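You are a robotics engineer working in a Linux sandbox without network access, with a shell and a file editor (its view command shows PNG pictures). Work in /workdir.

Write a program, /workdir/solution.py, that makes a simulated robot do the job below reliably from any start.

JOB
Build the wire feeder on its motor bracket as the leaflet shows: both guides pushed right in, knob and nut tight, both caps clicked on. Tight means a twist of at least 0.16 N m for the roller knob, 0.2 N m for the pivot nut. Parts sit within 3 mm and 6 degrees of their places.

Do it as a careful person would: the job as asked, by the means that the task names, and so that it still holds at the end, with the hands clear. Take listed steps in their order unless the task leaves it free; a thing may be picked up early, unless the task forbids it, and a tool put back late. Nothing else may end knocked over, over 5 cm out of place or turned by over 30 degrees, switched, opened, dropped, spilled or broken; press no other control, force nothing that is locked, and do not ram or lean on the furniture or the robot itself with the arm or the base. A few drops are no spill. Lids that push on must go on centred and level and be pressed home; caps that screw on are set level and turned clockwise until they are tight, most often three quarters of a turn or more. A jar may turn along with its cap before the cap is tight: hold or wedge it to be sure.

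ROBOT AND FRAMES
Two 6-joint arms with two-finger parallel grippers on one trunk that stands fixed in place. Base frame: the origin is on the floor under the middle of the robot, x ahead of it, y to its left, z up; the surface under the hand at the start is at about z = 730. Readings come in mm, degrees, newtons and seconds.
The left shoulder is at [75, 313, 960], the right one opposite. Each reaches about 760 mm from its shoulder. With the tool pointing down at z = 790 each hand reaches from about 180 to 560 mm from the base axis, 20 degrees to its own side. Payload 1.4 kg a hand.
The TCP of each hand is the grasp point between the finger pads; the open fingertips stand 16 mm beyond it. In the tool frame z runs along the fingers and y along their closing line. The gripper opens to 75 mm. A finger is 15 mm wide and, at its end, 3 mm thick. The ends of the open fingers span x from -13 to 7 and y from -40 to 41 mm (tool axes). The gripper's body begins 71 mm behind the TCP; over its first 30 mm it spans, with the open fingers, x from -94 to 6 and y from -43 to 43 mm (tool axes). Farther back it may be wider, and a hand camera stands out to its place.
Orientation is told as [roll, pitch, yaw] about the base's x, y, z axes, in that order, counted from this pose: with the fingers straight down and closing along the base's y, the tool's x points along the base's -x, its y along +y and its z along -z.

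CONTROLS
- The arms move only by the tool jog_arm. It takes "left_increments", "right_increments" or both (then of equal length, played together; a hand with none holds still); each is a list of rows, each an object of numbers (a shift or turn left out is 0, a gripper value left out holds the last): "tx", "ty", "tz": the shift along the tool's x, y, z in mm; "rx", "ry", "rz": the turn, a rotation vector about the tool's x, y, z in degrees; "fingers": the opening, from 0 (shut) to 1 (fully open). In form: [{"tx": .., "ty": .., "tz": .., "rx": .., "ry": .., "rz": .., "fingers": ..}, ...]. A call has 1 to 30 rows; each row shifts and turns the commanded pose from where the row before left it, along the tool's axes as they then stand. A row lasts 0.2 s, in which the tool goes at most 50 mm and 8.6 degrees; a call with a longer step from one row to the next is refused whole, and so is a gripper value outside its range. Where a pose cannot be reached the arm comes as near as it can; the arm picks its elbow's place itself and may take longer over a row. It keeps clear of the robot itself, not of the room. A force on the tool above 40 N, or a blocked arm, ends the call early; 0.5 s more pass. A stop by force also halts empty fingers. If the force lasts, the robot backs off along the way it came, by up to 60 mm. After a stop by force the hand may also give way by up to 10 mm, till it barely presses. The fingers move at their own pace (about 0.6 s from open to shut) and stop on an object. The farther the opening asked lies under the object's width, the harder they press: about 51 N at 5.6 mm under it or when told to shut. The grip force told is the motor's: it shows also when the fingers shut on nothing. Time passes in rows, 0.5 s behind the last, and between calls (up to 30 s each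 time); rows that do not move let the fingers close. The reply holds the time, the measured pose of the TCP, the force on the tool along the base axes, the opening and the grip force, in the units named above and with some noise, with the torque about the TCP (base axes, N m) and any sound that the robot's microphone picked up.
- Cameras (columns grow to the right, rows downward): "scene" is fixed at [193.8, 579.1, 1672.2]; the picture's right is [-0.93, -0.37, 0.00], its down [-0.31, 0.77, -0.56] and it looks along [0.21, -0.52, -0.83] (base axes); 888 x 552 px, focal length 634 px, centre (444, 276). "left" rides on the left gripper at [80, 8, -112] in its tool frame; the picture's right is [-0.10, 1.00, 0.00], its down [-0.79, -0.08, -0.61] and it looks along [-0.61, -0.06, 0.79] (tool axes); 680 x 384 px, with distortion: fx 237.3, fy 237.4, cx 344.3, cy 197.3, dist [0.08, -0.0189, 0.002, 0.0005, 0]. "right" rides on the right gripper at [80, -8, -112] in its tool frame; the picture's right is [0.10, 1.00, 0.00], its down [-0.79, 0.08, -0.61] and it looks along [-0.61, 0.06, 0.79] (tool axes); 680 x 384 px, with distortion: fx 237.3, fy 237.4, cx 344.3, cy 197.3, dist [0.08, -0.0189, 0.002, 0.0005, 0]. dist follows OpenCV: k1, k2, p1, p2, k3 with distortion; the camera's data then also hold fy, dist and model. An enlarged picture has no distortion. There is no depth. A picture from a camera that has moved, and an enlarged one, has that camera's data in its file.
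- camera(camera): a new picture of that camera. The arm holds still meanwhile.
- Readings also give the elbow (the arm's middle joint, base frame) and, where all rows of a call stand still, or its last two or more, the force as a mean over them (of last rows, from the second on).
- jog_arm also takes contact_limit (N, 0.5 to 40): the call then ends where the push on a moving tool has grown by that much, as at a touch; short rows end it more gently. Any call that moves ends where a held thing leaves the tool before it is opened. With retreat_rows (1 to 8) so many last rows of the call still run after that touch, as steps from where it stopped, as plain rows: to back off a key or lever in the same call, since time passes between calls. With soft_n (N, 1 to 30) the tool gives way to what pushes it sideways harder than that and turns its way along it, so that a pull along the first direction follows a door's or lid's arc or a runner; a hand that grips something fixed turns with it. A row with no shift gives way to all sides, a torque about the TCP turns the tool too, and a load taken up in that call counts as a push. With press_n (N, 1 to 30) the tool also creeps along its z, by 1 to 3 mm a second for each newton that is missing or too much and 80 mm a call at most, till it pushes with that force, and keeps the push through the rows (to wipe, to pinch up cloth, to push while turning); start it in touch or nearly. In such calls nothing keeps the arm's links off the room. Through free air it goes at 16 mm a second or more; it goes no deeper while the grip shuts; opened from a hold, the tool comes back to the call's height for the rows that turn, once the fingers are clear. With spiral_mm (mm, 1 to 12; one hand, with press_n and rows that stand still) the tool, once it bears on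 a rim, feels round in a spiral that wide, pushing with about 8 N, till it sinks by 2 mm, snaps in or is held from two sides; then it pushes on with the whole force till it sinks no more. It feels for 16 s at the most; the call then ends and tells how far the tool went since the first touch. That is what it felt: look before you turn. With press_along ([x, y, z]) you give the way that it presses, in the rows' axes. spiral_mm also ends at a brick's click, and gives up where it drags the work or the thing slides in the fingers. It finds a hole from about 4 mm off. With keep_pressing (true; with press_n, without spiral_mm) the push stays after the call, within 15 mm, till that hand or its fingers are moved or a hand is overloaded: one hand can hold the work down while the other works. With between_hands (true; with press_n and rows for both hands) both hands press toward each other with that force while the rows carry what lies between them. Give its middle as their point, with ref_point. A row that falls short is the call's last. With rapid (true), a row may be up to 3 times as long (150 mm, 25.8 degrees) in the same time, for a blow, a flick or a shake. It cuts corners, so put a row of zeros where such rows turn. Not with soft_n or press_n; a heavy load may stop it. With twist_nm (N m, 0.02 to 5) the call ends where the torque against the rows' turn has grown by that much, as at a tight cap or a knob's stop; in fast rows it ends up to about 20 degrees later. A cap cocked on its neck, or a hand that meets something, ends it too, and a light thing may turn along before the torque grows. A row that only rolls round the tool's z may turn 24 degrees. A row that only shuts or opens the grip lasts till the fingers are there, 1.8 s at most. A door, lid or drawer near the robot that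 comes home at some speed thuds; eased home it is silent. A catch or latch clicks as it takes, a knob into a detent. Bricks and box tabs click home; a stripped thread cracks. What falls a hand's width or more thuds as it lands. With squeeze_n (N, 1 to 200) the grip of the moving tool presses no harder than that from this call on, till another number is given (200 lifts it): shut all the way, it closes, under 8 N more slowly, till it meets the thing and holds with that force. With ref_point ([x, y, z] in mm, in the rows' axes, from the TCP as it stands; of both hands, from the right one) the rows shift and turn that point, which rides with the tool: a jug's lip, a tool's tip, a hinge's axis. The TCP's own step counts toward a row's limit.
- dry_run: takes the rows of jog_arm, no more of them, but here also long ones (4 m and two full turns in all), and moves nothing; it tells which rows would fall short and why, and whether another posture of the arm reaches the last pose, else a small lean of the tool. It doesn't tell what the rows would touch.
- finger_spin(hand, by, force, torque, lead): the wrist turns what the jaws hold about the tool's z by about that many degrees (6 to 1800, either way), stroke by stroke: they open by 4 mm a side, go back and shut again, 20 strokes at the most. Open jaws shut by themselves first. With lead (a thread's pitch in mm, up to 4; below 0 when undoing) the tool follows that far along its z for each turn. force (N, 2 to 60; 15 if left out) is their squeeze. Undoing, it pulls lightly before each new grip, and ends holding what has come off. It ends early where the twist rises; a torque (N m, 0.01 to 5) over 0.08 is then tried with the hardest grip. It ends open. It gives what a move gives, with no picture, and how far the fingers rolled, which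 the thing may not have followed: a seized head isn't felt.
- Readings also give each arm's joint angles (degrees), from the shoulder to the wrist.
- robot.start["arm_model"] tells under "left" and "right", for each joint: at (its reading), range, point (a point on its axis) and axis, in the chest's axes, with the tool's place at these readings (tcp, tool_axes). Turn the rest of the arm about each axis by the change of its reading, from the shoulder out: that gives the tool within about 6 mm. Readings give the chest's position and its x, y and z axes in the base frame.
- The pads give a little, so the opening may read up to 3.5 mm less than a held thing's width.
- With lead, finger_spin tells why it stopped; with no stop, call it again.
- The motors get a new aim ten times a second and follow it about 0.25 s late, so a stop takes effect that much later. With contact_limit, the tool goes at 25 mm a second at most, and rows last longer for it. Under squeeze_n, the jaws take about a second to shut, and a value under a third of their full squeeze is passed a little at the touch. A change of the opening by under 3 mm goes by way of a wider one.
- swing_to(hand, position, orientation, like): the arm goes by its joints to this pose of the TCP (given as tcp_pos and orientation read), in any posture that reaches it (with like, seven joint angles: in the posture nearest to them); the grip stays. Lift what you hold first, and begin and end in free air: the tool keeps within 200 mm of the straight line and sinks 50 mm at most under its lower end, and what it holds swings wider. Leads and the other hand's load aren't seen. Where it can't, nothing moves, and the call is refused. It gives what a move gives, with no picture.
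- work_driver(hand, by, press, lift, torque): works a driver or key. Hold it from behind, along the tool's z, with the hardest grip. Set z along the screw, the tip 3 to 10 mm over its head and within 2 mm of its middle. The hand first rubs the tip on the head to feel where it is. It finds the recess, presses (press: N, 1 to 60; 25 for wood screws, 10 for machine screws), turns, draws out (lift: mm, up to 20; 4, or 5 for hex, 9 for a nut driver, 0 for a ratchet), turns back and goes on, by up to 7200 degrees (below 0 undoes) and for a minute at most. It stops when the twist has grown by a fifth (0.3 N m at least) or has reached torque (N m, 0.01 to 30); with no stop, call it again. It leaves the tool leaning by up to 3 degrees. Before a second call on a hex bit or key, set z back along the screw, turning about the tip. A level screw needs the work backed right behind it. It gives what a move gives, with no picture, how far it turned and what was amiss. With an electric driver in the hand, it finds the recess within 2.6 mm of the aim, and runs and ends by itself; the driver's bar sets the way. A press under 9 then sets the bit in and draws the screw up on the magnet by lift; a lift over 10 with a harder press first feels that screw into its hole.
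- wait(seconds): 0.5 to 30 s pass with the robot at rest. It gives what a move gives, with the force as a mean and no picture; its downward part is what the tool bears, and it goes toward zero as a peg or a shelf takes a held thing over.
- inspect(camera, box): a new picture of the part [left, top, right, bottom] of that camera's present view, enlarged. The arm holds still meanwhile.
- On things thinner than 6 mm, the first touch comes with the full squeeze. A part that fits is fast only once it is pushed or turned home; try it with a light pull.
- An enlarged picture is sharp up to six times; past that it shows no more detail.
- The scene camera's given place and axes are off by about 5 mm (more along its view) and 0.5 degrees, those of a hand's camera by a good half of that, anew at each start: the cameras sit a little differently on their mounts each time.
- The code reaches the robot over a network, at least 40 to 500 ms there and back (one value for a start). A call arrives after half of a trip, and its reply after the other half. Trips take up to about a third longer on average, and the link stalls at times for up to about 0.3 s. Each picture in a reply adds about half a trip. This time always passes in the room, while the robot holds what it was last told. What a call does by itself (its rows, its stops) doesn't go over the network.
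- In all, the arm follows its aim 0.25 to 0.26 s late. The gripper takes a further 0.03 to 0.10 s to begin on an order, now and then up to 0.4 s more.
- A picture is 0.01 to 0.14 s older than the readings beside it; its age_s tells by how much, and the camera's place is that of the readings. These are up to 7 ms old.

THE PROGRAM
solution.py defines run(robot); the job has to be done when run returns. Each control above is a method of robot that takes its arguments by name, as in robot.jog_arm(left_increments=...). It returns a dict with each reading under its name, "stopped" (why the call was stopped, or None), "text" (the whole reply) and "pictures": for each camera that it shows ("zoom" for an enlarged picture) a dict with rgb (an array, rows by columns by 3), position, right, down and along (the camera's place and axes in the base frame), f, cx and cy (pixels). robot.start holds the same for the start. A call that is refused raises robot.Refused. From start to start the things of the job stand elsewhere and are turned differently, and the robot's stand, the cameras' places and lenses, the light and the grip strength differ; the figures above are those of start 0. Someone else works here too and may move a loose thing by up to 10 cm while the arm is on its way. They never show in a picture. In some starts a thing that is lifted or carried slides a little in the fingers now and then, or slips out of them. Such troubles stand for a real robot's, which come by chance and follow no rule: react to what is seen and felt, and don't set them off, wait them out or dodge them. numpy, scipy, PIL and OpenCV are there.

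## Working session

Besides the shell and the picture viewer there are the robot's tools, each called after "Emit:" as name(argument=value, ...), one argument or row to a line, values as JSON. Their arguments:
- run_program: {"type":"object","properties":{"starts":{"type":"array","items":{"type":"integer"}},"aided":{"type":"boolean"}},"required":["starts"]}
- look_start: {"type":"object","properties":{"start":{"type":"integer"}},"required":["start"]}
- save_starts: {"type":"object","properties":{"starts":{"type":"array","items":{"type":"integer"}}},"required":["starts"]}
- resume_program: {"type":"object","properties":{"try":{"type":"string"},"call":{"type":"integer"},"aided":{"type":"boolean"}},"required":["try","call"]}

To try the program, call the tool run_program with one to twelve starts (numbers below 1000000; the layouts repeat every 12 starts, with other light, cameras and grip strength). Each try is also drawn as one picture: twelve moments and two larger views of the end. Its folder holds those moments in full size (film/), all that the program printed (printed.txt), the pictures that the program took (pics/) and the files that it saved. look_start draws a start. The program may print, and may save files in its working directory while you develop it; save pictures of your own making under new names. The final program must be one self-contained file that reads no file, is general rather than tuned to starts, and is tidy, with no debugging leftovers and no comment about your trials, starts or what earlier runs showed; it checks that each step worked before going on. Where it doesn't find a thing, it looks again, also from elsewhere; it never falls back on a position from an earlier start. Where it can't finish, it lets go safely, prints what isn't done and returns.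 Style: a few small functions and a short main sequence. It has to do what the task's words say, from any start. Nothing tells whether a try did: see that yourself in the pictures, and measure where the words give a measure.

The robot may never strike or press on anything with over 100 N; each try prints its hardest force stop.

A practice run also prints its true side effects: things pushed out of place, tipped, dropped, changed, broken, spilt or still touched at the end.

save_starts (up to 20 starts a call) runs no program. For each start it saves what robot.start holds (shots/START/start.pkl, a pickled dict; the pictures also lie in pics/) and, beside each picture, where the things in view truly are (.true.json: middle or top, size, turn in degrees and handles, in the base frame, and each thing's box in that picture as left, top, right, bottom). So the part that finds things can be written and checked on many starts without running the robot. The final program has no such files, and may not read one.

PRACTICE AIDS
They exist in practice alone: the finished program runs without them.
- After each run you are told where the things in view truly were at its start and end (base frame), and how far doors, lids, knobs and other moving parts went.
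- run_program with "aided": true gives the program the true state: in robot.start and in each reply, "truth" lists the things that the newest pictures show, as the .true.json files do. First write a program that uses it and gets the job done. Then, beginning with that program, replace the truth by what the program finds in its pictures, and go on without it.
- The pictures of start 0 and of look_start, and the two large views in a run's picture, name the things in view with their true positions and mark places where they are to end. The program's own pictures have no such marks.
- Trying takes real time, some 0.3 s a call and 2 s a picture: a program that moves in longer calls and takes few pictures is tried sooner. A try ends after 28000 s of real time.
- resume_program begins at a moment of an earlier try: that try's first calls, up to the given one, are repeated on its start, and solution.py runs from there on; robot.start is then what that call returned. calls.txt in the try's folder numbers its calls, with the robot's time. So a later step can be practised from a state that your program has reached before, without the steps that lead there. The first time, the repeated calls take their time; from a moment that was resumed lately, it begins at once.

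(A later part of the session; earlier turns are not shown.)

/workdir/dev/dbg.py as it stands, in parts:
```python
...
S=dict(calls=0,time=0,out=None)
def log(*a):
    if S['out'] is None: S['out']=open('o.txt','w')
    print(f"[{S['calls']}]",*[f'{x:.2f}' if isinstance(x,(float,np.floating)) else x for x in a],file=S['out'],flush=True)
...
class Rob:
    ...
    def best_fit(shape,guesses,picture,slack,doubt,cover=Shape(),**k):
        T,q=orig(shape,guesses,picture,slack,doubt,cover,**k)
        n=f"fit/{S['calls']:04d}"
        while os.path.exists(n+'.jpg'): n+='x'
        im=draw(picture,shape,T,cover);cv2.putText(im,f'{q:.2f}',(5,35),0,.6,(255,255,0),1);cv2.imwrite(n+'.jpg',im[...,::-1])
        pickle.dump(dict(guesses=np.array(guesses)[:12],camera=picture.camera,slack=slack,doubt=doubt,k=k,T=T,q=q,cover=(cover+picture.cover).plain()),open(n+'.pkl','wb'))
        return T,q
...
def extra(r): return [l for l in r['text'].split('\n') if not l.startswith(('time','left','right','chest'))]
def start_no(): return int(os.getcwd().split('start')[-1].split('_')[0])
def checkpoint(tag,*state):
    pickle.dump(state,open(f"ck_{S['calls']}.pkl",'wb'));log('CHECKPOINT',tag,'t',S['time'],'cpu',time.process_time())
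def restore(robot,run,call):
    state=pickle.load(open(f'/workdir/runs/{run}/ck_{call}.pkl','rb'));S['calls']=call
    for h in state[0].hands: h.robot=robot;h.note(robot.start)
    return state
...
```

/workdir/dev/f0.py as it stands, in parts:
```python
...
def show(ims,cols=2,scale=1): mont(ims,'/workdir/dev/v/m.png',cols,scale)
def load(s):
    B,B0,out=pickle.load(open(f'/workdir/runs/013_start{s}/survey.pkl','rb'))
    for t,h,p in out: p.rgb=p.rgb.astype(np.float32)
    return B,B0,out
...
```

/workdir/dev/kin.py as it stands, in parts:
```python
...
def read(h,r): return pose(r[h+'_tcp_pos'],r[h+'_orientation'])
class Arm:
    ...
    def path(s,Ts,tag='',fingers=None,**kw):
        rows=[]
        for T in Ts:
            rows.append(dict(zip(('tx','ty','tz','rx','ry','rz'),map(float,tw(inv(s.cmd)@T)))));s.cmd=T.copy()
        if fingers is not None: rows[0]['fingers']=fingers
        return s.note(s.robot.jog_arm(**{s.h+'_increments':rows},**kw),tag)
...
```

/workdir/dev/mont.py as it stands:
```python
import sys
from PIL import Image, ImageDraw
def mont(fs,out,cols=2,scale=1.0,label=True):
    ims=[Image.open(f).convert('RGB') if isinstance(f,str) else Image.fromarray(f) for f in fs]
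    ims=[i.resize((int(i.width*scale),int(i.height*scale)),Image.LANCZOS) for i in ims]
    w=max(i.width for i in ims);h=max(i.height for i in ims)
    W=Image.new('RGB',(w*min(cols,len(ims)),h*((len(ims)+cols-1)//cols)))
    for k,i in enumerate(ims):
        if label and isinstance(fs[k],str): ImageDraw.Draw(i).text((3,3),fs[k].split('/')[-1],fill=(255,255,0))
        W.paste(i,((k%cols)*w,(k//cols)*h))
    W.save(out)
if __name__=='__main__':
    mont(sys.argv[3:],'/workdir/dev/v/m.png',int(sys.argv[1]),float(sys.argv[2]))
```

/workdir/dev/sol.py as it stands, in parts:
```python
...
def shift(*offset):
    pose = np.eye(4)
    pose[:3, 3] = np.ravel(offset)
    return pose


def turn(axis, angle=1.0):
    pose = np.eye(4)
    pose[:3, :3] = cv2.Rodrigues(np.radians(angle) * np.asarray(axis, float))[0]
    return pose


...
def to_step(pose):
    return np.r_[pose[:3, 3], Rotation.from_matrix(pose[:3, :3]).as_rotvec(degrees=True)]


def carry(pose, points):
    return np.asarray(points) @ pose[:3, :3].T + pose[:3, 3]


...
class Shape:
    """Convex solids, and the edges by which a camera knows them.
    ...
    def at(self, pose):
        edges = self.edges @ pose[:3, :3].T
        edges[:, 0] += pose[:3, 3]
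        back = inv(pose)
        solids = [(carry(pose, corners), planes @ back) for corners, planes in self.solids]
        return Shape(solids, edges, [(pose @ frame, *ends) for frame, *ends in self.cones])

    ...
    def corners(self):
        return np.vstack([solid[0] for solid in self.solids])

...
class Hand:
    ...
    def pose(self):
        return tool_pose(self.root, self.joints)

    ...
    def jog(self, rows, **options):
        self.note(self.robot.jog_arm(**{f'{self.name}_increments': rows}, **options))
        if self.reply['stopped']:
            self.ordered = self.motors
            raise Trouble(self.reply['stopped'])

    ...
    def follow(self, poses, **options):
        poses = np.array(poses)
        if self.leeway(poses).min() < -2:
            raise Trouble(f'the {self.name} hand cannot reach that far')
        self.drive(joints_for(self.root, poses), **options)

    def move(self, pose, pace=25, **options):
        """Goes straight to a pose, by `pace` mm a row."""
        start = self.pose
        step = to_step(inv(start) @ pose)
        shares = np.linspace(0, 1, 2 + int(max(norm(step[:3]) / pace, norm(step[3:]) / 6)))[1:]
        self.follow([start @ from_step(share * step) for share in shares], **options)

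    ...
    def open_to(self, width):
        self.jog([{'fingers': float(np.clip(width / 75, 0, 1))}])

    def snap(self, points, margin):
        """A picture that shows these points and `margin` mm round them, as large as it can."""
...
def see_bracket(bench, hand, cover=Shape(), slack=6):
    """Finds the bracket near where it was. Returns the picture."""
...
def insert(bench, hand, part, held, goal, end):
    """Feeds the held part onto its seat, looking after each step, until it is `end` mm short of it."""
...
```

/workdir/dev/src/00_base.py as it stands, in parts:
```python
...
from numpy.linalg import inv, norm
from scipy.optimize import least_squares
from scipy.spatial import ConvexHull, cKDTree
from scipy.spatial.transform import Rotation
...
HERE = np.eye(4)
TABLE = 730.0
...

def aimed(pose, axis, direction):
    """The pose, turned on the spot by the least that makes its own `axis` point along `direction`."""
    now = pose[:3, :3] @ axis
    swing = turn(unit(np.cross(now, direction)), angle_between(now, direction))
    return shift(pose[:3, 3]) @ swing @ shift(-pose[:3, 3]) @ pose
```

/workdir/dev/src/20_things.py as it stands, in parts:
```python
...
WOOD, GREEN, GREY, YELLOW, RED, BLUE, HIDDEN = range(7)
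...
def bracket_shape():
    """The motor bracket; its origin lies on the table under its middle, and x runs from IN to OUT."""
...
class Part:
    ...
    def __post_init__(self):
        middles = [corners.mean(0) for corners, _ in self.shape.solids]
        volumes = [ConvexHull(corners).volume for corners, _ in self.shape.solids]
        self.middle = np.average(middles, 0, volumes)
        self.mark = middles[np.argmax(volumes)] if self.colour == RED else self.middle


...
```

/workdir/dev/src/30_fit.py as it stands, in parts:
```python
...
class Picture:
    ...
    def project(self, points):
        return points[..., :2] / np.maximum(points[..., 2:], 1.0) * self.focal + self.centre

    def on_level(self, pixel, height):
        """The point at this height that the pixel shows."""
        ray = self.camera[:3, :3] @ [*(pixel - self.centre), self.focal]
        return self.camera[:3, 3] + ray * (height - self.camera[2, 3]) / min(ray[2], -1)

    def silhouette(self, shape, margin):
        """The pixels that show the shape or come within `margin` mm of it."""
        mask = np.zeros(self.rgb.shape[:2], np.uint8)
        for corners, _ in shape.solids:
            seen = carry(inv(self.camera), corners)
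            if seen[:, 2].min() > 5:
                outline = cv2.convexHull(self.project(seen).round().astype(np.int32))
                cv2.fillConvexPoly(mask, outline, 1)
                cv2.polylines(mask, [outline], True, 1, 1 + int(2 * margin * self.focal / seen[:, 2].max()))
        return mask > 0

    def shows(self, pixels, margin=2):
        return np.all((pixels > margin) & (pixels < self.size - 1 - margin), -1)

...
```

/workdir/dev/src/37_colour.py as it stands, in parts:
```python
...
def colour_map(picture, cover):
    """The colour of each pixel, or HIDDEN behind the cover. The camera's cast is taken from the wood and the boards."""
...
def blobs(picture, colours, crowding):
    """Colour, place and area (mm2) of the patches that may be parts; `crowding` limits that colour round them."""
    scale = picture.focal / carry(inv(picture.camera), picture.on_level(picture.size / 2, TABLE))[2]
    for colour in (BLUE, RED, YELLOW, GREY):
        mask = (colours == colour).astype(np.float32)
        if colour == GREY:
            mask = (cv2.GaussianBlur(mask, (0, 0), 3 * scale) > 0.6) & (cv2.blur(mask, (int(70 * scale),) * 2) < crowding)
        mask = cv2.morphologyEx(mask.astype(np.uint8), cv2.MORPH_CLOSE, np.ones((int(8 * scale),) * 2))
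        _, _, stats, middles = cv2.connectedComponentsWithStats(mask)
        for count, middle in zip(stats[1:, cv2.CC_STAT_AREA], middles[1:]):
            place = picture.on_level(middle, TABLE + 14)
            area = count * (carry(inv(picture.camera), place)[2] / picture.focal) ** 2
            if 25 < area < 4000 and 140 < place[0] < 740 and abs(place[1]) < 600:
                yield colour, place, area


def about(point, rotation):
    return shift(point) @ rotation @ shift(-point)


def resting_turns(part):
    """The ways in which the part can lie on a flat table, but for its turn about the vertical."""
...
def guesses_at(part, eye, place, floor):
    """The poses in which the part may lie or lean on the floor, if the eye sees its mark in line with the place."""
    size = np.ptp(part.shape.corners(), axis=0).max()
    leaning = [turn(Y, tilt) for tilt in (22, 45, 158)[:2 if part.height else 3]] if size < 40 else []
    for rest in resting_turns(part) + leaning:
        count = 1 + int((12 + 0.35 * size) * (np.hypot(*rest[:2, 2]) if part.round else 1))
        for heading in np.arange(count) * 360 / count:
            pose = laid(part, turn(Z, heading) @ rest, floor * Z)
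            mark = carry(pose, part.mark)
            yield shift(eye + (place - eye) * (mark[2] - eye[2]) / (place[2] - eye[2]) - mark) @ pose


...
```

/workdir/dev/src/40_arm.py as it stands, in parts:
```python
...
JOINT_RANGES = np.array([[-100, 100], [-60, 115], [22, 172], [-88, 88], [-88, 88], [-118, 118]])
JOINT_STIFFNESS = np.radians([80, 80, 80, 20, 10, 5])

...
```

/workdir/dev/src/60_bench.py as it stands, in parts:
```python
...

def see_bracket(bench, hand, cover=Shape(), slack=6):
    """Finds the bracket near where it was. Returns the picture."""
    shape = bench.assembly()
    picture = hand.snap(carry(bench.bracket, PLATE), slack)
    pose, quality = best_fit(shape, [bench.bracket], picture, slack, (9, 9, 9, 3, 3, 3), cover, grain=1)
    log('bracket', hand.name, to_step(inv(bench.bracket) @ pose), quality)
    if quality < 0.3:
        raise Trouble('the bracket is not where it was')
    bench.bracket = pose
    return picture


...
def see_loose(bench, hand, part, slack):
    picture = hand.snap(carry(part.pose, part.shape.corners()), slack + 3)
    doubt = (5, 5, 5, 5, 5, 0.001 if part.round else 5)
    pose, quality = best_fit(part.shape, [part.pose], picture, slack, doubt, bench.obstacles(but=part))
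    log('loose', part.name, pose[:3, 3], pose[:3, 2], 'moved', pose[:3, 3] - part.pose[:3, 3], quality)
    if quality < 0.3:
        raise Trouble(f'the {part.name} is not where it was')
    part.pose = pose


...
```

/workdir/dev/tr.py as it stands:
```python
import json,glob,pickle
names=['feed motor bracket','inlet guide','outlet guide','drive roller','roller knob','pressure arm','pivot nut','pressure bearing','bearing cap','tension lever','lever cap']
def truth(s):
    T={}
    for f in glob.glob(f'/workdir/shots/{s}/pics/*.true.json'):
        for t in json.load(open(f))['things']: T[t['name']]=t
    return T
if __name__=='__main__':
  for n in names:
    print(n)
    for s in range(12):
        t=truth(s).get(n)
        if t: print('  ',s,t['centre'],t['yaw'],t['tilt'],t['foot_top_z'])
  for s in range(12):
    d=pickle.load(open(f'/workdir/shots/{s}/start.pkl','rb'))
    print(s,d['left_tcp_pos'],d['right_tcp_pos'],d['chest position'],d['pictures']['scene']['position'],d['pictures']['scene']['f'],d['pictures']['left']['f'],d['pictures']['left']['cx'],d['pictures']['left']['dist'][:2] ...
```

```bash
cd /workdir/runs; grep -v '\] offsets\|\] held\|\] mount' 022*/o.txt | cut -c1-170
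```

```text
[81] [-180.  -172.5 -165.  -157.5 -150.  -142.5 -135.  -127.5 -120.  -112.5 -105.   -97.5  -90.   -82.5  -75.   -67.5  -60.   -52.5  -45.   -37.5  -30.   -22.5  -15.    -
  157.5  165.   172.5  180. ]
[82] bracket left [ 0.12 -0.05 -0.01  0.    0.01 -0.  ] 0.83
[83] knob [-1.08  0.53  4.58  0.02  0.4  -0.  ] 0.83 tool [ 0.19 -0.1   5.67  0.    0.56  0.29] [-39.67  44.79  74.22  64.18  -0.33  94.05]
[84] closed 25.60 13.60
[85] lag [-0.38  2.1  -0.41  0.43  0.47 -0.79] [-4.1, 5.4, 2.2] [0.07, 0.06, 0.08] []
[86] lag [-0.31  0.3   0.93 -0.71 -0.24 -0.37] [6.3, -7.7, 4.7] [0.08, 0.12, 0.05] []
[87] bracket left [ 0.72 -0.1   0.76 -0.24  0.35 -0.18] 0.73
[88] knob [ 1.   -0.86  4.43 -1.17 -0.45 -0.  ] 0.74 tool [  -0.03    0.03    5.28    0.06   -0.73 -171.91] [-49.93  51.19  62.44  69.32  -0.43 -68.06]
[92] bracket left [-0.59  0.35 -0.15  0.44 -0.28  0.17] 0.76
[93] knob [-1.15  0.24  4.31 -0.08  0.42  0.  ] 0.77 tool [ 0.37  0.17  2.29  0.67 -0.35 14.98] [-40.41  43.26  77.4   63.33   0.5  109.48]
[94] closed 26.40 7.20
[95] lag [-0.36  2.01 -0.58  0.65 -0.02 -0.57] [3.2, -4.0, 2.6] [0.1, -0.01, 0.08] []
[96] lag [-0.27  0.3   0.22 -0.07 -1.05 -0.54] [-0.9, 4.0, 1.1] [-0.12, -0.02, 0.1] []
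[97] bracket left [ 0.55 -1.4  -0.44 -0.61  0.24 -0.15] 0.71
[98] knob [ 1.13 -0.37  4.27 -0.14 -0.96  0.  ] 0.74 tool [   0.45   -0.19    1.1    -0.55   -2.16 -172.04] [-49.86  50.06  65.5   66.46  -0.59 -68.25]
[102] bracket left [-0.33  1.26  0.05  0.51 -0.26  0.19] 0.76
[103] knob [-0.77  0.16  4.22 -0.24  0.09  0.  ] 0.82 tool [-1.17  0.71  2.28  0.77 -0.28 14.74] [-40.57  43.44  77.19  63.52   0.34 109.44]
[104] closed 26.00 13.30
[105] lag [-0.38  1.78 -0.29  0.36  0.18 -0.52] [-1.5, 2.5, 4.5] [-0.15, -0.13, 0.01] []
[106] lag [-0.31  0.23  0.41 -0.32 -0.83 -0.46] [8.2, -9.4, 2.8] [0.12, 0.22, 0.07] []
[107] bracket left [ 0.8  -0.99  0.45 -0.49  0.17 -0.15] 0.71
[108] knob [ 0.73 -0.24  4.33  0.02 -0.7   0.  ] 0.81 tool [   1.79    0.14    1.69   -0.85   -1.5  -172.1 ] [-49.57  50.23  64.9   67.16  -1.01 -68.55]
[112] bracket left [-0.31  1.14 -0.13  0.56 -0.29  0.19] 0.75
[113] knob [-0.79  0.16  3.68 -0.21  0.07  0.  ] 0.83 tool [-1.42  0.07  3.86  0.45 -0.   14.88] [-40.52  42.97  77.66  63.02   0.09 109.56]
[114] closed 26.40 11.40
[115] lag [-0.36  2.06 -0.78  0.73  0.08 -0.56] [3.5, -3.0, 3.0] [0.05, 0.04, 0.11] []
[116] lag [-0.29  0.19  0.26 -0.25 -0.97 -0.21] [4.2, -3.9, 3.6] [0.07, 0.03, 0.08] []
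[117] bracket left [ 0.03 -1.15 -0.05 -0.49  0.3  -0.31] 0.71
[118] knob [ 0.74 -0.24  3.88 -0.03 -0.86  0.  ] 0.78 tool [   2.2     0.21    2.9    -0.42   -1.25 -172.37] [-49.62  50.24  64.71  67.55  -0.75 -68.89]
[122] bracket left [ 0.22  1.08  0.33  0.48 -0.31  0.24] 0.76
[123] knob [-0.39  0.07  3.59 -0.3  -0.26  0.  ] 0.84 tool [ 0.3   1.42  3.29  0.45 -0.22 14.76] [-40.43  42.72  78.13  62.86   0.29 109.29]
[124] closed 26.00 13.60
[125] lag [-0.33  1.94 -0.39  0.51  0.04 -0.49] [7.4, -4.9, 6.1] [0.06, 0.02, 0.06] []
[126] lag [-0.37  0.12  0.43 -0.4  -0.82 -0.51] [1.1, -1.2, 3.1] [-0.08, -0.19, 0.05] []
[127] bracket left [ 0.06 -1.32 -0.84 -0.65  0.23 -0.15] 0.73
[128] knob [ 0.36 -0.11  3.69  0.07 -0.45  0.  ] 0.83 tool [   0.6     0.04    2.48   -0.72   -1.   -172.18] [-49.65  50.75  63.91  67.99  -1.15 -68.58]
[132] bracket left [-0.25  0.96  0.27  0.55 -0.19  0.16] 0.74
[133] knob [-0.39  0.04  3.11 -0.23 -0.24  0.  ] 0.80 tool [ 0.36  0.67  2.28  0.75 -0.28 14.76] [-40.4   43.37  77.33  63.41   0.26 109.26]
[134] closed 26.00 13.70
[135] lag [-0.43  1.79 -0.23  0.39 -0.   -0.56] [4.4, -3.0, 3.4] [0.01, 0.13, 0.05] []
[136] lag [-0.22  0.52 -0.42  0.43 -1.13 -0.24] [6.3, -6.9, 3.0] [0.07, 0.05, 0.05] []
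[137] bracket left [ 0.65 -0.89  0.23 -0.42  0.07 -0.18] 0.72
[138] knob [ 0.25 -0.51  3.1  -1.15  0.05 -0.  ] 0.80 tool [  -0.17   -0.16    1.13   -0.6    -1.97 -172.54] [-49.89  49.94  65.62  66.36  -0.86 -68.72]
[142] bracket left [-1.15  0.97 -0.11  0.48 -0.07  0.23] 0.76
[143] knob [-0.4   0.06  2.56 -0.21 -0.26 -0.  ] 0.81 tool [-1.05  0.36  2.27  0.59 -0.08 14.59] [-40.46  43.19  77.66  63.01   0.14 109.21]
[144] closed 26.40 13.30
[145] lag [-0.23  1.78 -0.38  0.4  -0.32 -0.44] [-7.5, 7.1, 1.6] [-0.11, -0.14, 0.11] []
[146] lag [-0.33  0.37 -0.17  0.22 -0.99 -0.31] [9.3, -8.5, 1.9] [0.06, 0.25, 0.08] []
[147] bracket left [ 0.4  -0.82  0.28 -0.46  0.27 -0.21] 0.70
[148] knob [-0.01  0.01  3.17  0.2  -0.07  0.  ] 0.83 tool [   1.77    0.12    1.54   -0.76   -1.73 -172.06] [-49.62  50.    65.4   66.74  -0.84 -68.5 ]
[152] bracket left [-0.41  0.57 -0.47  0.39 -0.22  0.2 ] 0.73
[153] knob [ 0.01 -0.02  3.07 -0.23  0.1   0.  ] 0.79 tool [-1.04  0.15  3.42  0.53 -0.32 14.81] [-40.59  43.2   77.36  63.4    0.4  109.56]
[154] closed 26.00 14.10
[155] lag [-0.3   1.73 -0.38  0.33 -0.09 -0.63] [-6.7, 7.1, 1.8] [-0.09, -0.09, 0.1] []
[156] lag [-0.32 -0.13  0.62 -0.43 -0.87 -0.18] [5.1, -6.5, 1.7] [0.03, -0.07, 0.11] []
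[157] bracket left [ 0.85 -0.58  0.36 -0.42  0.19 -0.33] 0.71
[158] knob [-0.01  0.02  2.63  0.19 -0.14  0.  ] 0.81 tool [   2.07    0.25    2.24   -0.83   -0.87 -172.26] [-49.51  50.56  64.21  67.89  -1.14 -68.92]
[162] bracket left [-0.69  0.81 -0.09  0.49 -0.27  0.33] 0.76
[163] knob [ 0.   -0.    2.5  -0.22  0.11  0.  ] 0.80 tool [-1.18 -0.21  2.65  0.4  -0.21 14.5 ] [-40.55  43.15  77.61  62.94   0.3  109.2 ]
[164] closed 26.40 7.80
[165] lag [-0.29  1.83 -0.62  0.64 -0.15 -0.69] [-4.4, 4.6, 1.6] [-0.05, 0.07, 0.05] []
[166] lag [-0.19 -0.05  0.33 -0.12 -1.15 -0.46] [5.5, -5.4, 4.2] [-0.02, 0.11, 0.06] []
[167] bracket left [ 0.18 -0.65  0.13 -0.43  0.26 -0.24] 0.71
[168] knob [-0.38  0.14  2.61  0.26  0.27  0.  ] 0.81 tool [   1.34    0.05    1.52   -0.71   -1.52 -172.13] [-49.63  50.15  65.14  66.94  -0.88 -68.59]
[172] bracket left [ 0.    0.68  0.14  0.47 -0.21  0.19] 0.76
[173] knob [ 0.41 -0.01  2.58 -0.77 -0.17 -0.  ] 0.78 tool [-0.06 -0.93  2.92  0.44 -0.24 15.05] [-40.47  43.21  77.37  63.16   0.37 109.63]
[174] closed 26.00 13.40
[175] lag [-0.31  1.62 -0.11  0.29 -0.1  -0.51] [2.8, -2.4, 2.7] [0.07, 0.04, 0.09] []
[176] lag [-0.24  0.04  0.36 -0.16 -1.11 -0.56] [8.3, -9.6, 3.2] [0.16, 0.2, 0.09] []
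[177] bracket left [ 0.35 -0.95  0.16 -0.56  0.25 -0.22] 0.72
[178] knob [-0.38  0.13  2.08  0.28  0.23  0.  ] 0.82 tool [   0.91   -0.01    1.87   -0.76   -1.8  -171.9 ] [-49.73  50.12  65.04  66.97  -0.85 -68.29]
[182] bracket left [-0.25  1.04 -0.38  0.49 -0.3   0.25] 0.74
[183] knob [ 0.83 -0.12  2.45 -0.29 -0.65 -0.  ] 0.78 tool [-0.21  0.23  2.14  0.58 -0.21 14.71] [-40.43  43.28  77.49  63.12   0.23 109.29]
[183] CHECKPOINT snug t 330.00 cpu 3.80
[185] closed 25.60 53.20
[186] 2 lag [ 0.07  1.34 -1.01  0.89  0.03 -1.15] [-4.2, 3.2, 1.2] [0.13, 0.44, 0.07] []
[187] 4 lag [ 0.07  1.24 -0.84  0.79 -0.4  -0.97] [-4.4, 4.7, 1.5] [-0.05, 0.17, 0.08] []
[188] 6 lag [ 0.18  1.17 -0.68  0.58 -0.17 -1.09] [-3.7, 3.3, 0.2] [-0.15, 0.1, 0.03] []
[189] 8 lag [ 0.06  1.44 -1.12  1.   -0.33 -1.37] [0.2, 1.2, 1.2] [0.11, 0.19, 0.06] []
[190] 10 lag [ 0.15  1.31 -0.86  0.83 -0.07 -0.91] [0.1, 0.4, 0.8] [0.01, 0.21, 0.09] []
[191] 12 lag [ 0.17  1.59 -1.43  1.24 -0.44 -1.56] [-1.8, 1.0, 1.3] [0.21, 0.4, 0.05] []
[192] 14 lag [ 0.07  1.49 -1.24  1.05 -0.39 -1.05] [-3.4, 4.1, 1.7] [-0.04, 0.37, 0.09] []
[193] 16 lag [ 0.12  1.58 -1.4   1.23 -0.39 -0.93] [-2.7, 2.7, 1.6] [0.15, 0.33, 0.02] []
[194] 18 lag [-0.03  1.6  -1.44  1.24 -0.2  -1.11] [-5.8, 4.8, 0.1] [-0.02, 0.18, 0.09] []
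[195] 20 lag [ 0.08  1.54 -1.33  1.29 -0.41 -0.68] [-1.0, 0.4, 1.7] [0.06, 0.24, 0.08] []
[196] 22 lag [ 0.04  1.58 -1.46  1.25 -0.2  -1.09] [-3.0, 3.4, 1.7] [-0.02, 0.24, 0.06] []
[197] 24 lag [ 0.06  1.27 -0.93  0.72 -0.18 -0.6 ] [-8.3, 7.3, 0.5] [-0.31, -0.16, 0.08] []
[198] 26 lag [ 0.01  1.56 -1.4   1.27 -0.28 -0.73] [-2.9, 2.6, 1.1] [0.18, 0.17, -0.02] []
[199] 28 lag [-0.02  1.36 -1.04  0.9   0.15 -0.63] [-4.9, 4.5, 0.9] [-0.04, -0.08, 0.03] []
[200] 30 lag [ 0.12  1.5  -1.32  1.16 -0.2  -0.58] [-7.8, 6.0, 0.5] [-0.03, 0.03, 0.02] []
[201] 32 lag [ 0.01  1.17 -0.7   0.68  0.35 -0.56] [-4.4, 2.8, 0.2] [-0.21, -0.04, 0.04] []
[202] 34 lag [-0.11  1.42 -1.18  1.01 -0.22 -1.  ] [-2.8, 2.7, 0.8] [0.01, 0.05, 0.04] []
[203] 36 lag [-0.14  1.24 -0.79  0.83  0.38 -0.47] [-0.8, 0.5, 0.5] [-0.05, -0.05, 0.06] []
[204] 38 lag [-0.08  1.41 -1.13  1.01 -0.3  -0.62] [-5.2, 3.4, 0.6] [0.01, -0.14, 0.0] []
[205] 40 lag [-0.14  1.14 -0.65  0.7   0.06 -0.36] [-5.4, 3.9, 1.7] [-0.01, 0.04, 0.11] []
[206] 42 lag [-0.09  1.23 -0.8   0.72 -0.25 -0.63] [-2.4, 1.9, 0.4] [0.03, 0.01, 0.05] []
[207] 44 lag [-0.21  1.28 -0.96  0.81  0.47 -0.76] [-4.8, 3.4, 0.4] [0.02, -0.08, 0.03] []
[208] 46 lag [-0.18  1.3  -0.95  0.86 -0.01 -0.76] [-3.0, 2.3, 1.8] [-0.05, 0.0, 0.05] []
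[209] 48 lag [-0.12  0.92 -0.32  0.24 -0.13 -0.61] [-4.2, 3.9, 0.3] [0.02, -0.04, 0.04] []
[210] 50 lag [-0.16  0.97 -0.43 -0.21  0.24 -0.66] [-4.8, 3.3, 2.4] [-0.06, 0.09, 0.12] []
[211] 52 lag [-0.08  1.22 -0.73  0.56 -0.33 -1.16] [2.2, -0.9, 0.8] [0.3, 0.29, 0.01] []
[212] 54 lag [-0.09  1.22 -0.77  0.6   0.11 -0.84] [-4.5, 4.3, 1.8] [0.25, 0.22, 0.0] []
[213] 56 lag [-0.19  1.28 -0.9   0.69 -0.22 -1.17] [-3.6, 2.2, 0.9] [0.37, 0.18, 0.0] []
[214] 58 lag [-0.22  0.99 -0.41  0.28  0.37 -0.5 ] [-8.3, 7.0, 0.7] [0.18, 0.1, 0.1] []
[215] bracket left [-1.5  -0.84 -0.75 -0.26  0.32 -0.17] 0.76
[216] knob [ 0.31 -0.73  1.88 -1.36 -0.5  -0.  ] 0.80 tool [  0.09  -0.13   1.37   0.08  -0.65 -42.88] [-41.04  52.85  60.48  69.78   0.89  52.14]
[216] END t 360.10 cpu 4.08
```

```bash
cat > /workdir/solution.py <<'E'
import sys; sys.path.insert(0,'/workdir/dev')
from dbg import *
@guarded
def run(robot):
    s=start_no();b,h,held,goal=restore(robot,f'022_start{s}',183);p=b.parts[3]
    def look():
        see_bracket(b,h,p.shape.at(h.pose@held))
        pic=h.snap(carry(h.pose@held,p.shape.corners()),6)
        T,q=best_fit(p.shape,[b.bracket@p.seat@shift(0,0,1)],pic,6,(5,5,6,3,3,.001))
        log('knob',to_step(inv(b.bracket@p.seat)@T),q,'tool',to_step(inv(b.bracket@goal)@h.pose@held))
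        return (inv(b.bracket@p.seat)@T)[2,3]
    P=lambda a,z:b.bracket@goal@shift(0,0,z)@turn(Z,a)@inv(held)
    lo,hi=-210,15
    z=look();a0=hi;tight=False
    for k in range(6):
        h.jog([{'fingers':0}],squeeze_n=10);log('closed',h.opening,h.reply['left_gripper_force'])
        A=b.bracket@p.seat;T0=h.pose
        try: h.follow([A@turn(Z,a)@inv(A)@T0 for a in np.arange(0,lo-a0,-7.5)[1:]],force=-1*Z,twist_nm=.15)
        except Trouble as e: log(e);tight=True
        log('lag',h.ordered-h.motors,h.reply['left_force'],h.reply['left_torque'],extra(h.reply),S['time'])
        z=look()
        if tight: break
        h.move(h.pose,force=0*Z);h.open_to(p.width+12)
        h.follow([P(a,z) for a in np.arange(lo,hi+1,7.5)]);a0=hi
    checkpoint('snug',b,h,held,goal)
    h.move(h.pose,force=0*Z);h.jog([{'fingers':0}],squeeze_n=200);log('closed',h.opening,h.reply['left_gripper_force'])
    A=b.bracket@p.seat;T0=h.pose
    for a in range(0,40,2):
        h.follow([A@turn(Z,-a)@inv(A)@T0],force=-1*Z)
        log(a,'lag',h.ordered-h.motors,h.motors[5],h.reply['left_force'],h.reply['left_torque'],extra(h.reply))
    look()
E
(for i in $(seq 12); do sleep 10; top -b -n1 | sed -n '3p;8,10p'; done > /tmp/top.txt 2>&1 &)
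```

```text
(no output)
```

Emit:
resume_program(
  try="022_start2",
  call=183,
)

```text
start 2: the program ran to its end; ended at 405 s after 46 calls; force stops 0; side effects: wf knob is still touched; picture: runs/023_start2/film.png
truly, at the start (base frame, mm): feed motor bracket middle [404.0, -28.0, 781.0], turned -102.0 degrees; drive roller middle [572.0, 2.0, 736.0], turned -159.0 degrees; inlet guide middle [566.0, 283.0, 736.0], turned -154.0 degrees; outlet guide middle [383.0, -188.0, 736.0], turned -143.0 degrees; pressure arm middle [222.0, 230.0, 744.0], turned -31.0 degrees; pressure bearing middle [286.0, -161.0, 734.0], turned 139.0 degrees; tension lever middle [249.0, -405.0, 738.0], turned -161.0 degrees; roller knob middle [337.0, 140.0, 748.0], turned -90.0 degrees; pivot nut middle [440.0, 120.0, 747.0], turned 38.0 degrees; bearing cap middle [258.0, -306.0, 746.0], turned -8.0 degrees; lever cap middle [356.0, -337.0, 746.0], turned 100.0 degrees; roller parts board middle [410.0, 180.0, 742.0], turned -90.0 degrees; lever parts board middle [359.0, -324.0, 742.0], turned -82.0 degrees
truly, at the end (base frame, mm): feed motor bracket middle [404.0, -27.0, 781.0], turned -103.0 degrees; drive roller middle [369.0, -19.0, 808.0], turned -143.0 degrees; inlet guide middle [566.0, 283.0, 736.0], turned -154.0 degrees; outlet guide middle [383.0, -188.0, 736.0], turned -143.0 degrees; pressure arm middle [222.0, 230.0, 744.0], turned -31.0 degrees; pressure bearing middle [286.0, -161.0, 734.0], turned 139.0 degrees; tension lever middle [249.0, -405.0, 738.0], turned -161.0 degrees; roller knob middle [369.0, -19.0, 823.0], turned -78.0 degrees; pivot nut middle [440.0, 120.0, 747.0], turned 38.0 degrees; bearing cap middle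 [258.0, -306.0, 746.0], turned -8.0 degrees; lever cap middle [356.0, -337.0, 746.0], turned 100.0 degrees; roller parts board middle [410.0, 180.0, 742.0], turned -90.0 degrees; lever parts board middle [359.0, -324.0, 742.0], turned -82.0 degrees; castor wheel middle [375.0, -601.0, 746.0], turned to -0.1 degrees (shut 0.0, open 360.0); locking peg middle [272.0, -664.0, 747.0], turned -90.0 degrees; castor bag middle [383.0, -628.0, 751.0]
truly, parts that move: castor wheel turns from 0 (shut) to 360 (open) degrees: -0.1 at the start, -0.1 to -0.1 on the way, -0.1 at the end
```

```bash
cd /workdir/runs; grep -v '\] offsets\|\] held\|\] mount' 023*/o.txt | cut -c1-420; sed -n 21,28p /tmp/top.txt
```

```text
[184] bracket left [-0.56 -0.61 -0.26  0.02  0.12 -0.1 ] 0.77
[185] knob [ 0.22  0.1   1.21 -0.06 -0.82  0.  ] 0.78 tool [-0.28  0.26  2.12  0.58 -0.2  14.72]
[186] closed 26.00 13.40
[187] lag [ 0.13 -0.64  0.18  0.06 -0.73 -0.81] [4.6, -6.4, 0.4] [0.05, 0.09, 0.08] [] 344.00
[188] bracket left [ 0.19 -0.16  0.7  -0.42  0.14 -0.07] 0.80
[189] knob [ 0.13 -0.22  0.44  0.18  0.1   0.  ] 0.77 tool [  1.96  -0.91   1.17   0.45   1.41 157.97]
[194] closed 26.40 11.60
[195] lag [ 0.06 -1.02  0.43 -0.35  0.1  -1.3 ] [-0.2, -1.1, -0.1] [-0.1, -0.03, 0.15] [] 367.90
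[196] bracket left [-0.61  0.54 -0.22  0.13  0.17 -0.02] 0.83
[197] knob [ 0.07 -0.1   0.24  0.08  0.08 -0.  ] 0.81 tool [ -1.51   0.71  -1.27   0.44  -0.56 158.36]
[202] closed 25.60 13.70
[203] stopped in row 3 (left hand): the torque grew by the amount asked; the commanded pose is now the measured one
[203] lag [0. 0. 0. 0. 0. 0.] [3.0, -3.1, 1.6] [-0.05, -0.18, -0.01] ['stopped in row 3 (left hand): the torque grew by the amount asked; the commanded pose is now the measured one'] 381.80
[204] bracket left [-0.62  0.75 -0.64  0.28 -0.26  0.27] 0.78
[205] knob [-0.06  0.06 -0.15 -0.42 -0.5  -0.  ] 0.82 tool [-0.49 -0.11  0.23  0.14 -0.43  6.74]
[205] CHECKPOINT snug t 381.80 cpu 1.32
[207] closed 25.20 49.70
[208] 0 lag [ 0.08  0.37 -0.49  0.56 -0.01  0.13] 101.21 [3.2, -3.1, 0.3] [0.06, 0.06, 0.05] []
[209] 2 lag [ 0.21  1.24 -0.85  0.68 -0.09 -1.7 ] 100.69 [-7.1, 3.9, 0.5] [-0.05, -0.1, 0.28] []
[210] 4 lag [ 0.15  1.57 -1.43  1.16 -0.17 -2.32] 99.28 [-3.6, 1.4, 0.4] [0.24, 0.12, 0.27] []
[211] 6 lag [ 0.04  1.39 -1.    0.77  0.24 -2.16] 97.08 [-2.9, 1.4, 1.2] [-0.13, -0.19, 0.41] []
[212] 8 lag [ 0.11  1.49 -1.26  0.86 -0.34 -2.19] 95.09 [-3.6, 3.1, 0.8] [0.1, 0.02, 0.26] []
[213] 10 lag [ 0.09  1.4  -1.02  0.8   0.39 -2.09] 92.98 [1.1, -0.7, 1.6] [0.05, -0.06, 0.3] []
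[214] 12 lag [ 0.04  1.33 -0.89  0.43 -0.16 -2.52] 91.41 [-7.9, 4.6, 0.5] [-0.36, -0.39, 0.4] []
[215] 14 lag [ 0.09  1.39 -1.05  0.    0.08 -3.74] 90.62 [-3.7, 0.8, 1.0] [0.1, -0.13, 0.57] []
[216] 16 lag [-0.06  1.07 -0.56 -0.28  0.47 -4.1 ] 88.98 [-8.1, 5.8, 0.9] [-0.22, -0.26, 0.66] []
[217] 18 lag [ 0.17  1.35 -1.04 -0.37  0.06 -4.58] 87.47 [-7.3, 5.3, 0.9] [0.04, -0.14, 0.75] []
[218] 20 lag [-0.14  1.23 -0.85 -0.5   0.09 -4.29] 85.19 [-6.7, 3.2, 0.1] [0.11, -0.09, 0.78] []
[219] 22 lag [-0.21  1.47 -1.24 -0.25  0.54 -4.94] 83.86 [-3.0, 1.9, 1.6] [0.1, 0.0, 0.8] []
[220] 24 lag [-0.25  1.45 -1.25  0.04  0.48 -4.7 ] 81.65 [-9.8, 7.5, 0.1] [-0.39, -0.37, 0.78] []
[221] 26 lag [-0.33  1.32 -1.02 -0.1   0.52 -4.49] 79.48 [-4.4, 3.1, 0.1] [-0.05, -0.16, 0.67] []
[222] 28 lag [-0.37  1.49 -1.33 -0.12  0.64 -4.46] 77.48 [-5.0, 4.0, 0.6] [0.09, 0.07, 0.65] []
[223] 30 lag [-0.37  1.31 -0.98  0.24  0.65 -3.95] 75.02 [-2.3, 2.1, 0.2] [-0.04, -0.22, 0.6] []
[224] 32 lag [-0.4   1.53 -1.4   0.13  0.61 -3.52] 72.64 [-5.3, 2.5, 0.0] [0.07, 0.04, 0.51] []
[225] 34 lag [-0.41  1.59 -1.45  0.85  0.62 -3.5 ] 70.68 [-1.8, 2.1, 0.5] [0.03, 0.1, 0.51] []
[226] 36 lag [-0.47  1.55 -1.43  0.92  0.58 -2.75] 67.98 [-3.9, 3.2, -0.2] [0.12, 0.13, 0.35] []
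[227] 38 lag [-0.52  1.64 -1.52  1.17  0.57 -2.39] 65.69 [1.0, -1.7, 1.0] [0.2, 0.26, 0.31] []
[228] bracket left [ 0.84 -0.66  0.11 -0.06 -0.01 -1.49] 0.78
[229] knob [ 0.04  0.2  -0.11 -0.4  -0.46 -0.  ] 0.88 tool [  2.14  -1.24   0.08  -0.05  -0.3  -27.03]
[229] END t 403.90 cpu 1.58
%Cpu(s):  0.0 us,  2.4 sy,  0.0 ni, 97.6 id,  0.0 wa,  0.0 hi,  0.0 si,  0.0 st 
    1 root      10 -10   65128  13056   9928 S   0.0   0.3   0:17.06 process_a+
    2 root      20   0       0      0      0 S   0.0   0.0   0:00.00 kthreadd
    3 root      20   0       0      0      0 S   0.0   0.0   0:00.00 pool_work+
%Cpu(s):  0.0 us,  0.0 sy,  0.0 ni,100.0 id,  0.0 wa,  0.0 hi,  0.0 si,  0.0 st 
  675 root      20   0       0      0      0 I   5.0   0.0   0:09.99 kdamond.0
    1 root      10 -10   65128  13056   9928 S   0.0   0.3   0:17.09 process_a+
    2 root      20   0       0      0      0 S   0.0   0.0   0:00.00 kthreadd
```

```bash
cd /workdir/dev
cat f0.py; python3 - <<'E'
import tr
for s in range(12):
    T=tr.truth(s)
    print(s,[(T[n]['centre'][:2],T[n]['yaw'],T[n]['size']) for n in T if 'board' in n])
print(tr.truth(0)['roller parts board'])
E
python3 - <<'E'
from f0 import *
ims=[]
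for s in (14,18):
    B,B0,out=load(s)
    t=[p for tag,h,p in out if tag=='tile']
    ims+=[cv2.resize(t[k].rgb.astype(np.uint8),None,fx=.6,fy=.6,interpolation=cv2.INTER_AREA) for k in (2,3,8,9)]
cv2.imwrite('v/m.png',np.vstack([np.hstack(ims[:4]),np.hstack(ims[4:])])[...,::-1])
E
```

```text
from dbg import *
from mont import mont
def show(ims,cols=2,scale=1): mont(ims,'/workdir/dev/v/m.png',cols,scale)
def load(s):
    B,B0,out=pickle.load(open(f'/workdir/runs/013_start{s}/survey.pkl','rb'))
    for t,h,p in out: p.rgb=p.rgb.astype(np.float32)
    return B,B0,out
if __name__=='__main__':
    ims=[]
    for s in range(12,24):
        T=[p.rgb.astype(np.uint8) for t,h,p in load(s)[2] if t in('tile','first')]
        ims+=[T[s-12],T[(s-12+7)%13]]
    show(ims,4,.68)
0 []
1 [([403.0, 154.0], -103.0, [170.0, 200.0, 24.0]), ([423.0, -324.0], -96.0, [170.0, 200.0, 24.0])]
2 [([410.0, 180.0], -90.0, [170.0, 200.0, 24.0]), ([359.0, -324.0], -82.0, [170.0, 200.0, 24.0])]
3 [([410.0, 230.0], -90.0, [170.0, 200.0, 24.0]), ([410.0, -250.0], -90.0, [170.0, 200.0, 24.0])]
4 [([479.0, -387.0], -79.0, [170.0, 200.0, 24.0]), ([356.0, 130.0], -103.0, [170.0, 200.0, 24.0])]
5 []
6 [([466.0, 166.0], -89.0, [170.0, 200.0, 24.0])]
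7 []
8 [([378.0, 276.0], -98.0, [170.0, 200.0, 24.0]), ([414.0, -227.0], -117.0, [170.0, 200.0, 24.0])]
9 [([410.0, 130.0], -90.0, [170.0, 200.0, 24.0]), ([472.0, -360.0], -91.0, [170.0, 200.0, 24.0])]
10 [([360.0, 230.0], -90.0, [170.0, 200.0, 24.0]), ([392.0, -293.0], -102.0, [170.0, 200.0, 24.0])]
11 [([520.0, 183.0], -92.0, [170.0, 200.0, 24.0]), ([590.0, -252.0], -90.0, [170.0, 200.0, 24.0])]Traceback (most recent call last):
  File "<stdin>", line 5, in <module>
KeyError: 'roller parts board'
```

View /workdir/dev/v/m.png

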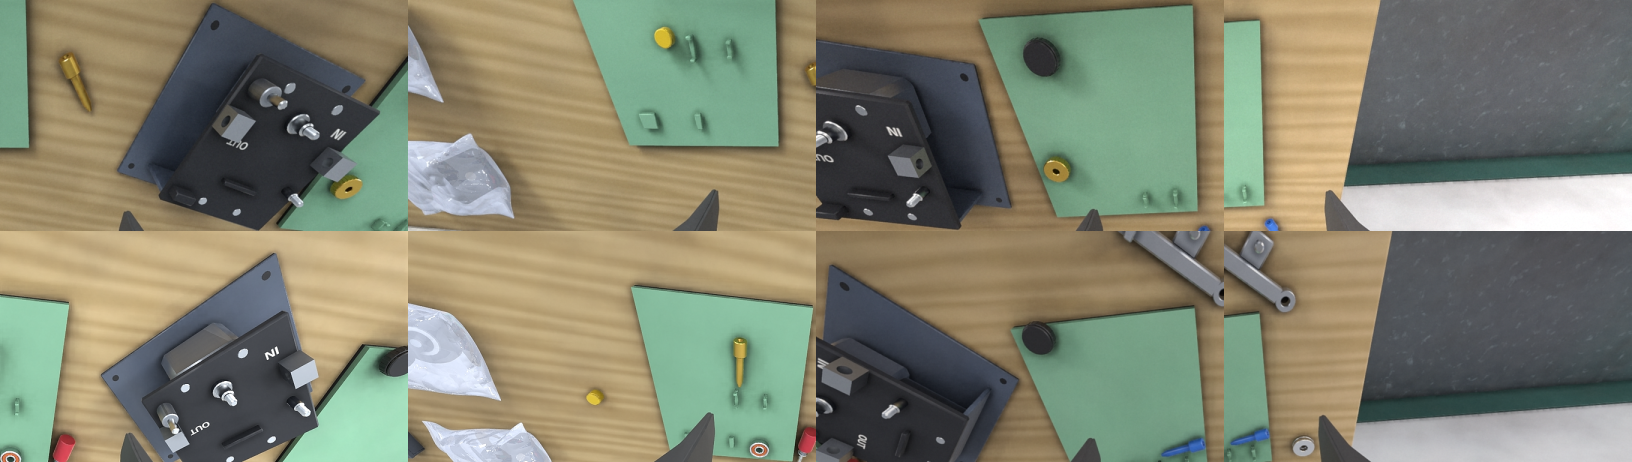

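```bash
cd /workdir/dev; cp -r src old/src2; cat > src/45_ground.py <<'E'
# ---------------------------------------------------------------------------------------------- the table top

class Ground:
    """A map of how high the table, the boards and their cradles stand; NaN where none of them has been seen."""
    CELL, CORNER = 2.0, np.array([100, -700])

    def __init__(self):
        self.levels = np.full((350, 700), np.nan)
        self.places = np.dstack([np.moveaxis(np.indices(self.levels.shape), 0, 2) * self.CELL + self.CORNER,
                                 np.full(self.levels.shape, TABLE + 10)])
        self.filled = self.unseen = self.room = np.zeros(self.levels.shape)

    def learn(self, picture, colours):
        grey = np.log(picture.rgb[..., 1] + 6)
        size = picture.scale_on_table()
        bumps = np.abs(cv2.GaussianBlur(grey, (0, 0), 0.5 * size) - cv2.GaussianBlur(grey, (0, 0), 1.2 * size)) > 0.035
        inner = ndimage.minimum_filter(colours == GREEN, int(7 * size))
        cradles = ndimage.maximum_filter(bumps & inner, int(4 * size))
        levels = np.select([cradles, colours == GREEN, ndimage.minimum_filter(colours == WOOD, 5)], [23, 10, 0], np.nan)
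        seen = carry(inv(picture.camera), self.places)
        pixels = picture.project(seen)
        shown = picture.shows(pixels) & (norm(seen, axis=2) < 520)
        found = levels[tuple(pixels[shown].round().astype(int).T[::-1])]
        self.levels[shown] = np.where(np.isnan(found), self.levels[shown], found)
        self.unseen, nearest = ndimage.distance_transform_edt(np.isnan(self.levels), self.CELL, return_indices=True)
        self.filled = self.levels[tuple(nearest)]
        self.room = sum(ndimage.distance_transform_edt((self.filled == level) & (self.unseen < 5), self.CELL)
                        for level in (0, 10))

    def under(self, points, layer):
        """What a layer of the map holds under these points."""
        cells = np.clip((points[..., :2] - self.CORNER) / self.CELL + 0.5, 0, np.subtract(layer.shape, 1)).astype(int)
        return layer[cells[..., 0], cells[..., 1]]
E
python3 - <<'E'
p='src/00_base.py';s=open(p).read()
s=s.replace("from scipy.optimize","from scipy import ndimage\nfrom scipy.optimize").replace(", cKDTree","")
s=s.replace('''def aimed(''','''def about(point, rotation):
    return shift(point) @ rotation @ shift(-point)


def aimed(''').replace("return shift(pose[:3, 3]) @ swing @ shift(-pose[:3, 3]) @ pose","return about(pose[:3, 3], swing) @ pose")
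open(p,'w').write(s)
p='src/30_fit.py';s=open(p).read()
s=s.replace('''    def silhouette(''','''    def scale_on_table(self):
        """Pixels per mm where the middle of the picture meets the table."""
        return max(0.5, self.focal / carry(inv(self.camera), self.on_level(self.size / 2, TABLE))[2])

    def silhouette(''')
open(p,'w').write(s)
p='src/37_colour.py';s=open(p).read()
s=s.replace("scale = picture.focal / carry(inv(picture.camera), picture.on_level(picture.size / 2, TABLE))[2]","scale = picture.scale_on_table()")
s=s.replace('''def about(point, rotation):
    return shift(point) @ rotation @ shift(-point)


''','')
s=s.replace("    size = np.ptp(part.shape.corners(), axis=0).max()\n","")
import re
s=re.sub(r'(?<![\w.])size(?!\w)','part.size',s)
open(p,'w').write(s)
p='src/20_things.py';s=open(p).read()
s=s.replace("        self.middle = np.av","        self.corners = self.shape.corners()\n        self.size = np.ptp(self.corners, axis=0).max()\n        self.middle = np.av")
open(p,'w').write(s)
p='src/40_arm.py';s=open(p).read()
s=s.replace("[80, 80, 80, 20, 10, 5]","[80, 80, 80, 20, 10, 10]")
open(p,'w').write(s)
p='src/60_bench.py';s=open(p).read()
s=s.replace('''def see_bracket(''','''def spot_bracket(shape, picture):
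    """The bracket's likeliest pose in a wide picture, and how well it fits there."""
    scale = picture.scale_on_table()
    dark = (colour_map(picture, Shape()) == GREY) & (picture.rgb.mean(2) < 110)
    near, far = (cv2.blur(dark.astype(np.float32), (int(span * scale),) * 2) for span in (130, 260))
    score, best = near - 0.7 * far, (HERE, 0.0)
    for _ in range(3):
        pixel = cv2.minMaxLoc(score)[3]
        cv2.circle(score, pixel, int(60 * scale), -1, -1)
        place = picture.on_level(np.array(pixel), TABLE + 35) - 35 * Z
        guesses = [shift(place) @ turn(Z, heading) for heading in range(0, 360, 5)]
        fit = best_fit(shape, guesses, picture, 45, (15, 15, 15, 5, 5, 5), grain=2.5, tries=6)
        best = max(best, fit, key=lambda fit: fit[1])
        if best[1] > 0.55:
            break
    return best


def see_bracket(''')
open(p,'w').write(s)
E
sed -i 's/part\.shape\.corners()/part.corners/g' src/*.py; python3 build.py
cat > f4.py <<'E'
from f0 import *
sh=bracket_shape();ims=[]
for s in range(12,24):
    B,B0,out=load(s);t=time.time()
    T,q=spot_bracket(sh,out[0][2]);print(s,to_step(inv(B0)@T),round(q,2),round(time.time()-t,1),end=' ')
    g=Ground();t=time.time()
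    for tag,h,p in out:
        if tag=='tile': g.learn(p,colour_map(p,sh.at(B)))
    print(round(time.time()-t,1))
    im=np.zeros(g.levels.shape+(3,),np.uint8)
    for l,c in((0,(190,150,90)),(10,(80,200,120)),(23,(255,0,0))): im[g.levels==l]=c
    ims.append(im[::-1,::-1])
show(ims,3,.75)
E
python3 f4.py
```

```text
12 [  6.18  15.14 -10.46   4.54   0.51   0.19] 0.71 0.6 0.7
13 [-4.55  5.59 -0.99 -0.69  0.18  0.69] 0.76 0.6 0.7
14 [-15.09 -16.5   -5.61  -3.11   2.51  -3.4 ] 0.8 1.0 0.6
15 [-10.18 -13.86  12.12  -2.68   1.33   0.22] 0.8 0.5 0.6
16 [ 3.22 12.02  6.66  0.31 -1.49  2.05] 0.69 0.6 0.7
17 [-5.98 12.07  6.68  0.7  -0.62  4.  ] 0.75 0.6 0.7
18 [-12.18   6.29  -9.75   1.08   2.77  -1.11] 0.81 0.6 0.6
19 [ 5.07  0.66  1.99  0.7  -0.72  0.27] 0.69 0.6 0.7
20 [ 1.19 -7.99  8.02 -1.17 -2.29 -0.51] 0.69 0.5 0.6
21 [17.89  6.04 13.87  2.89 -1.82 -0.89] 0.64 1.1 0.6
22 [ 7.05  4.81 11.19  1.66 -0.95  0.08] 0.7 0.5 0.6
23 [13.13 -2.75 10.74  0.62 -1.29 -1.4 ] 0.69 0.6 0.7
```

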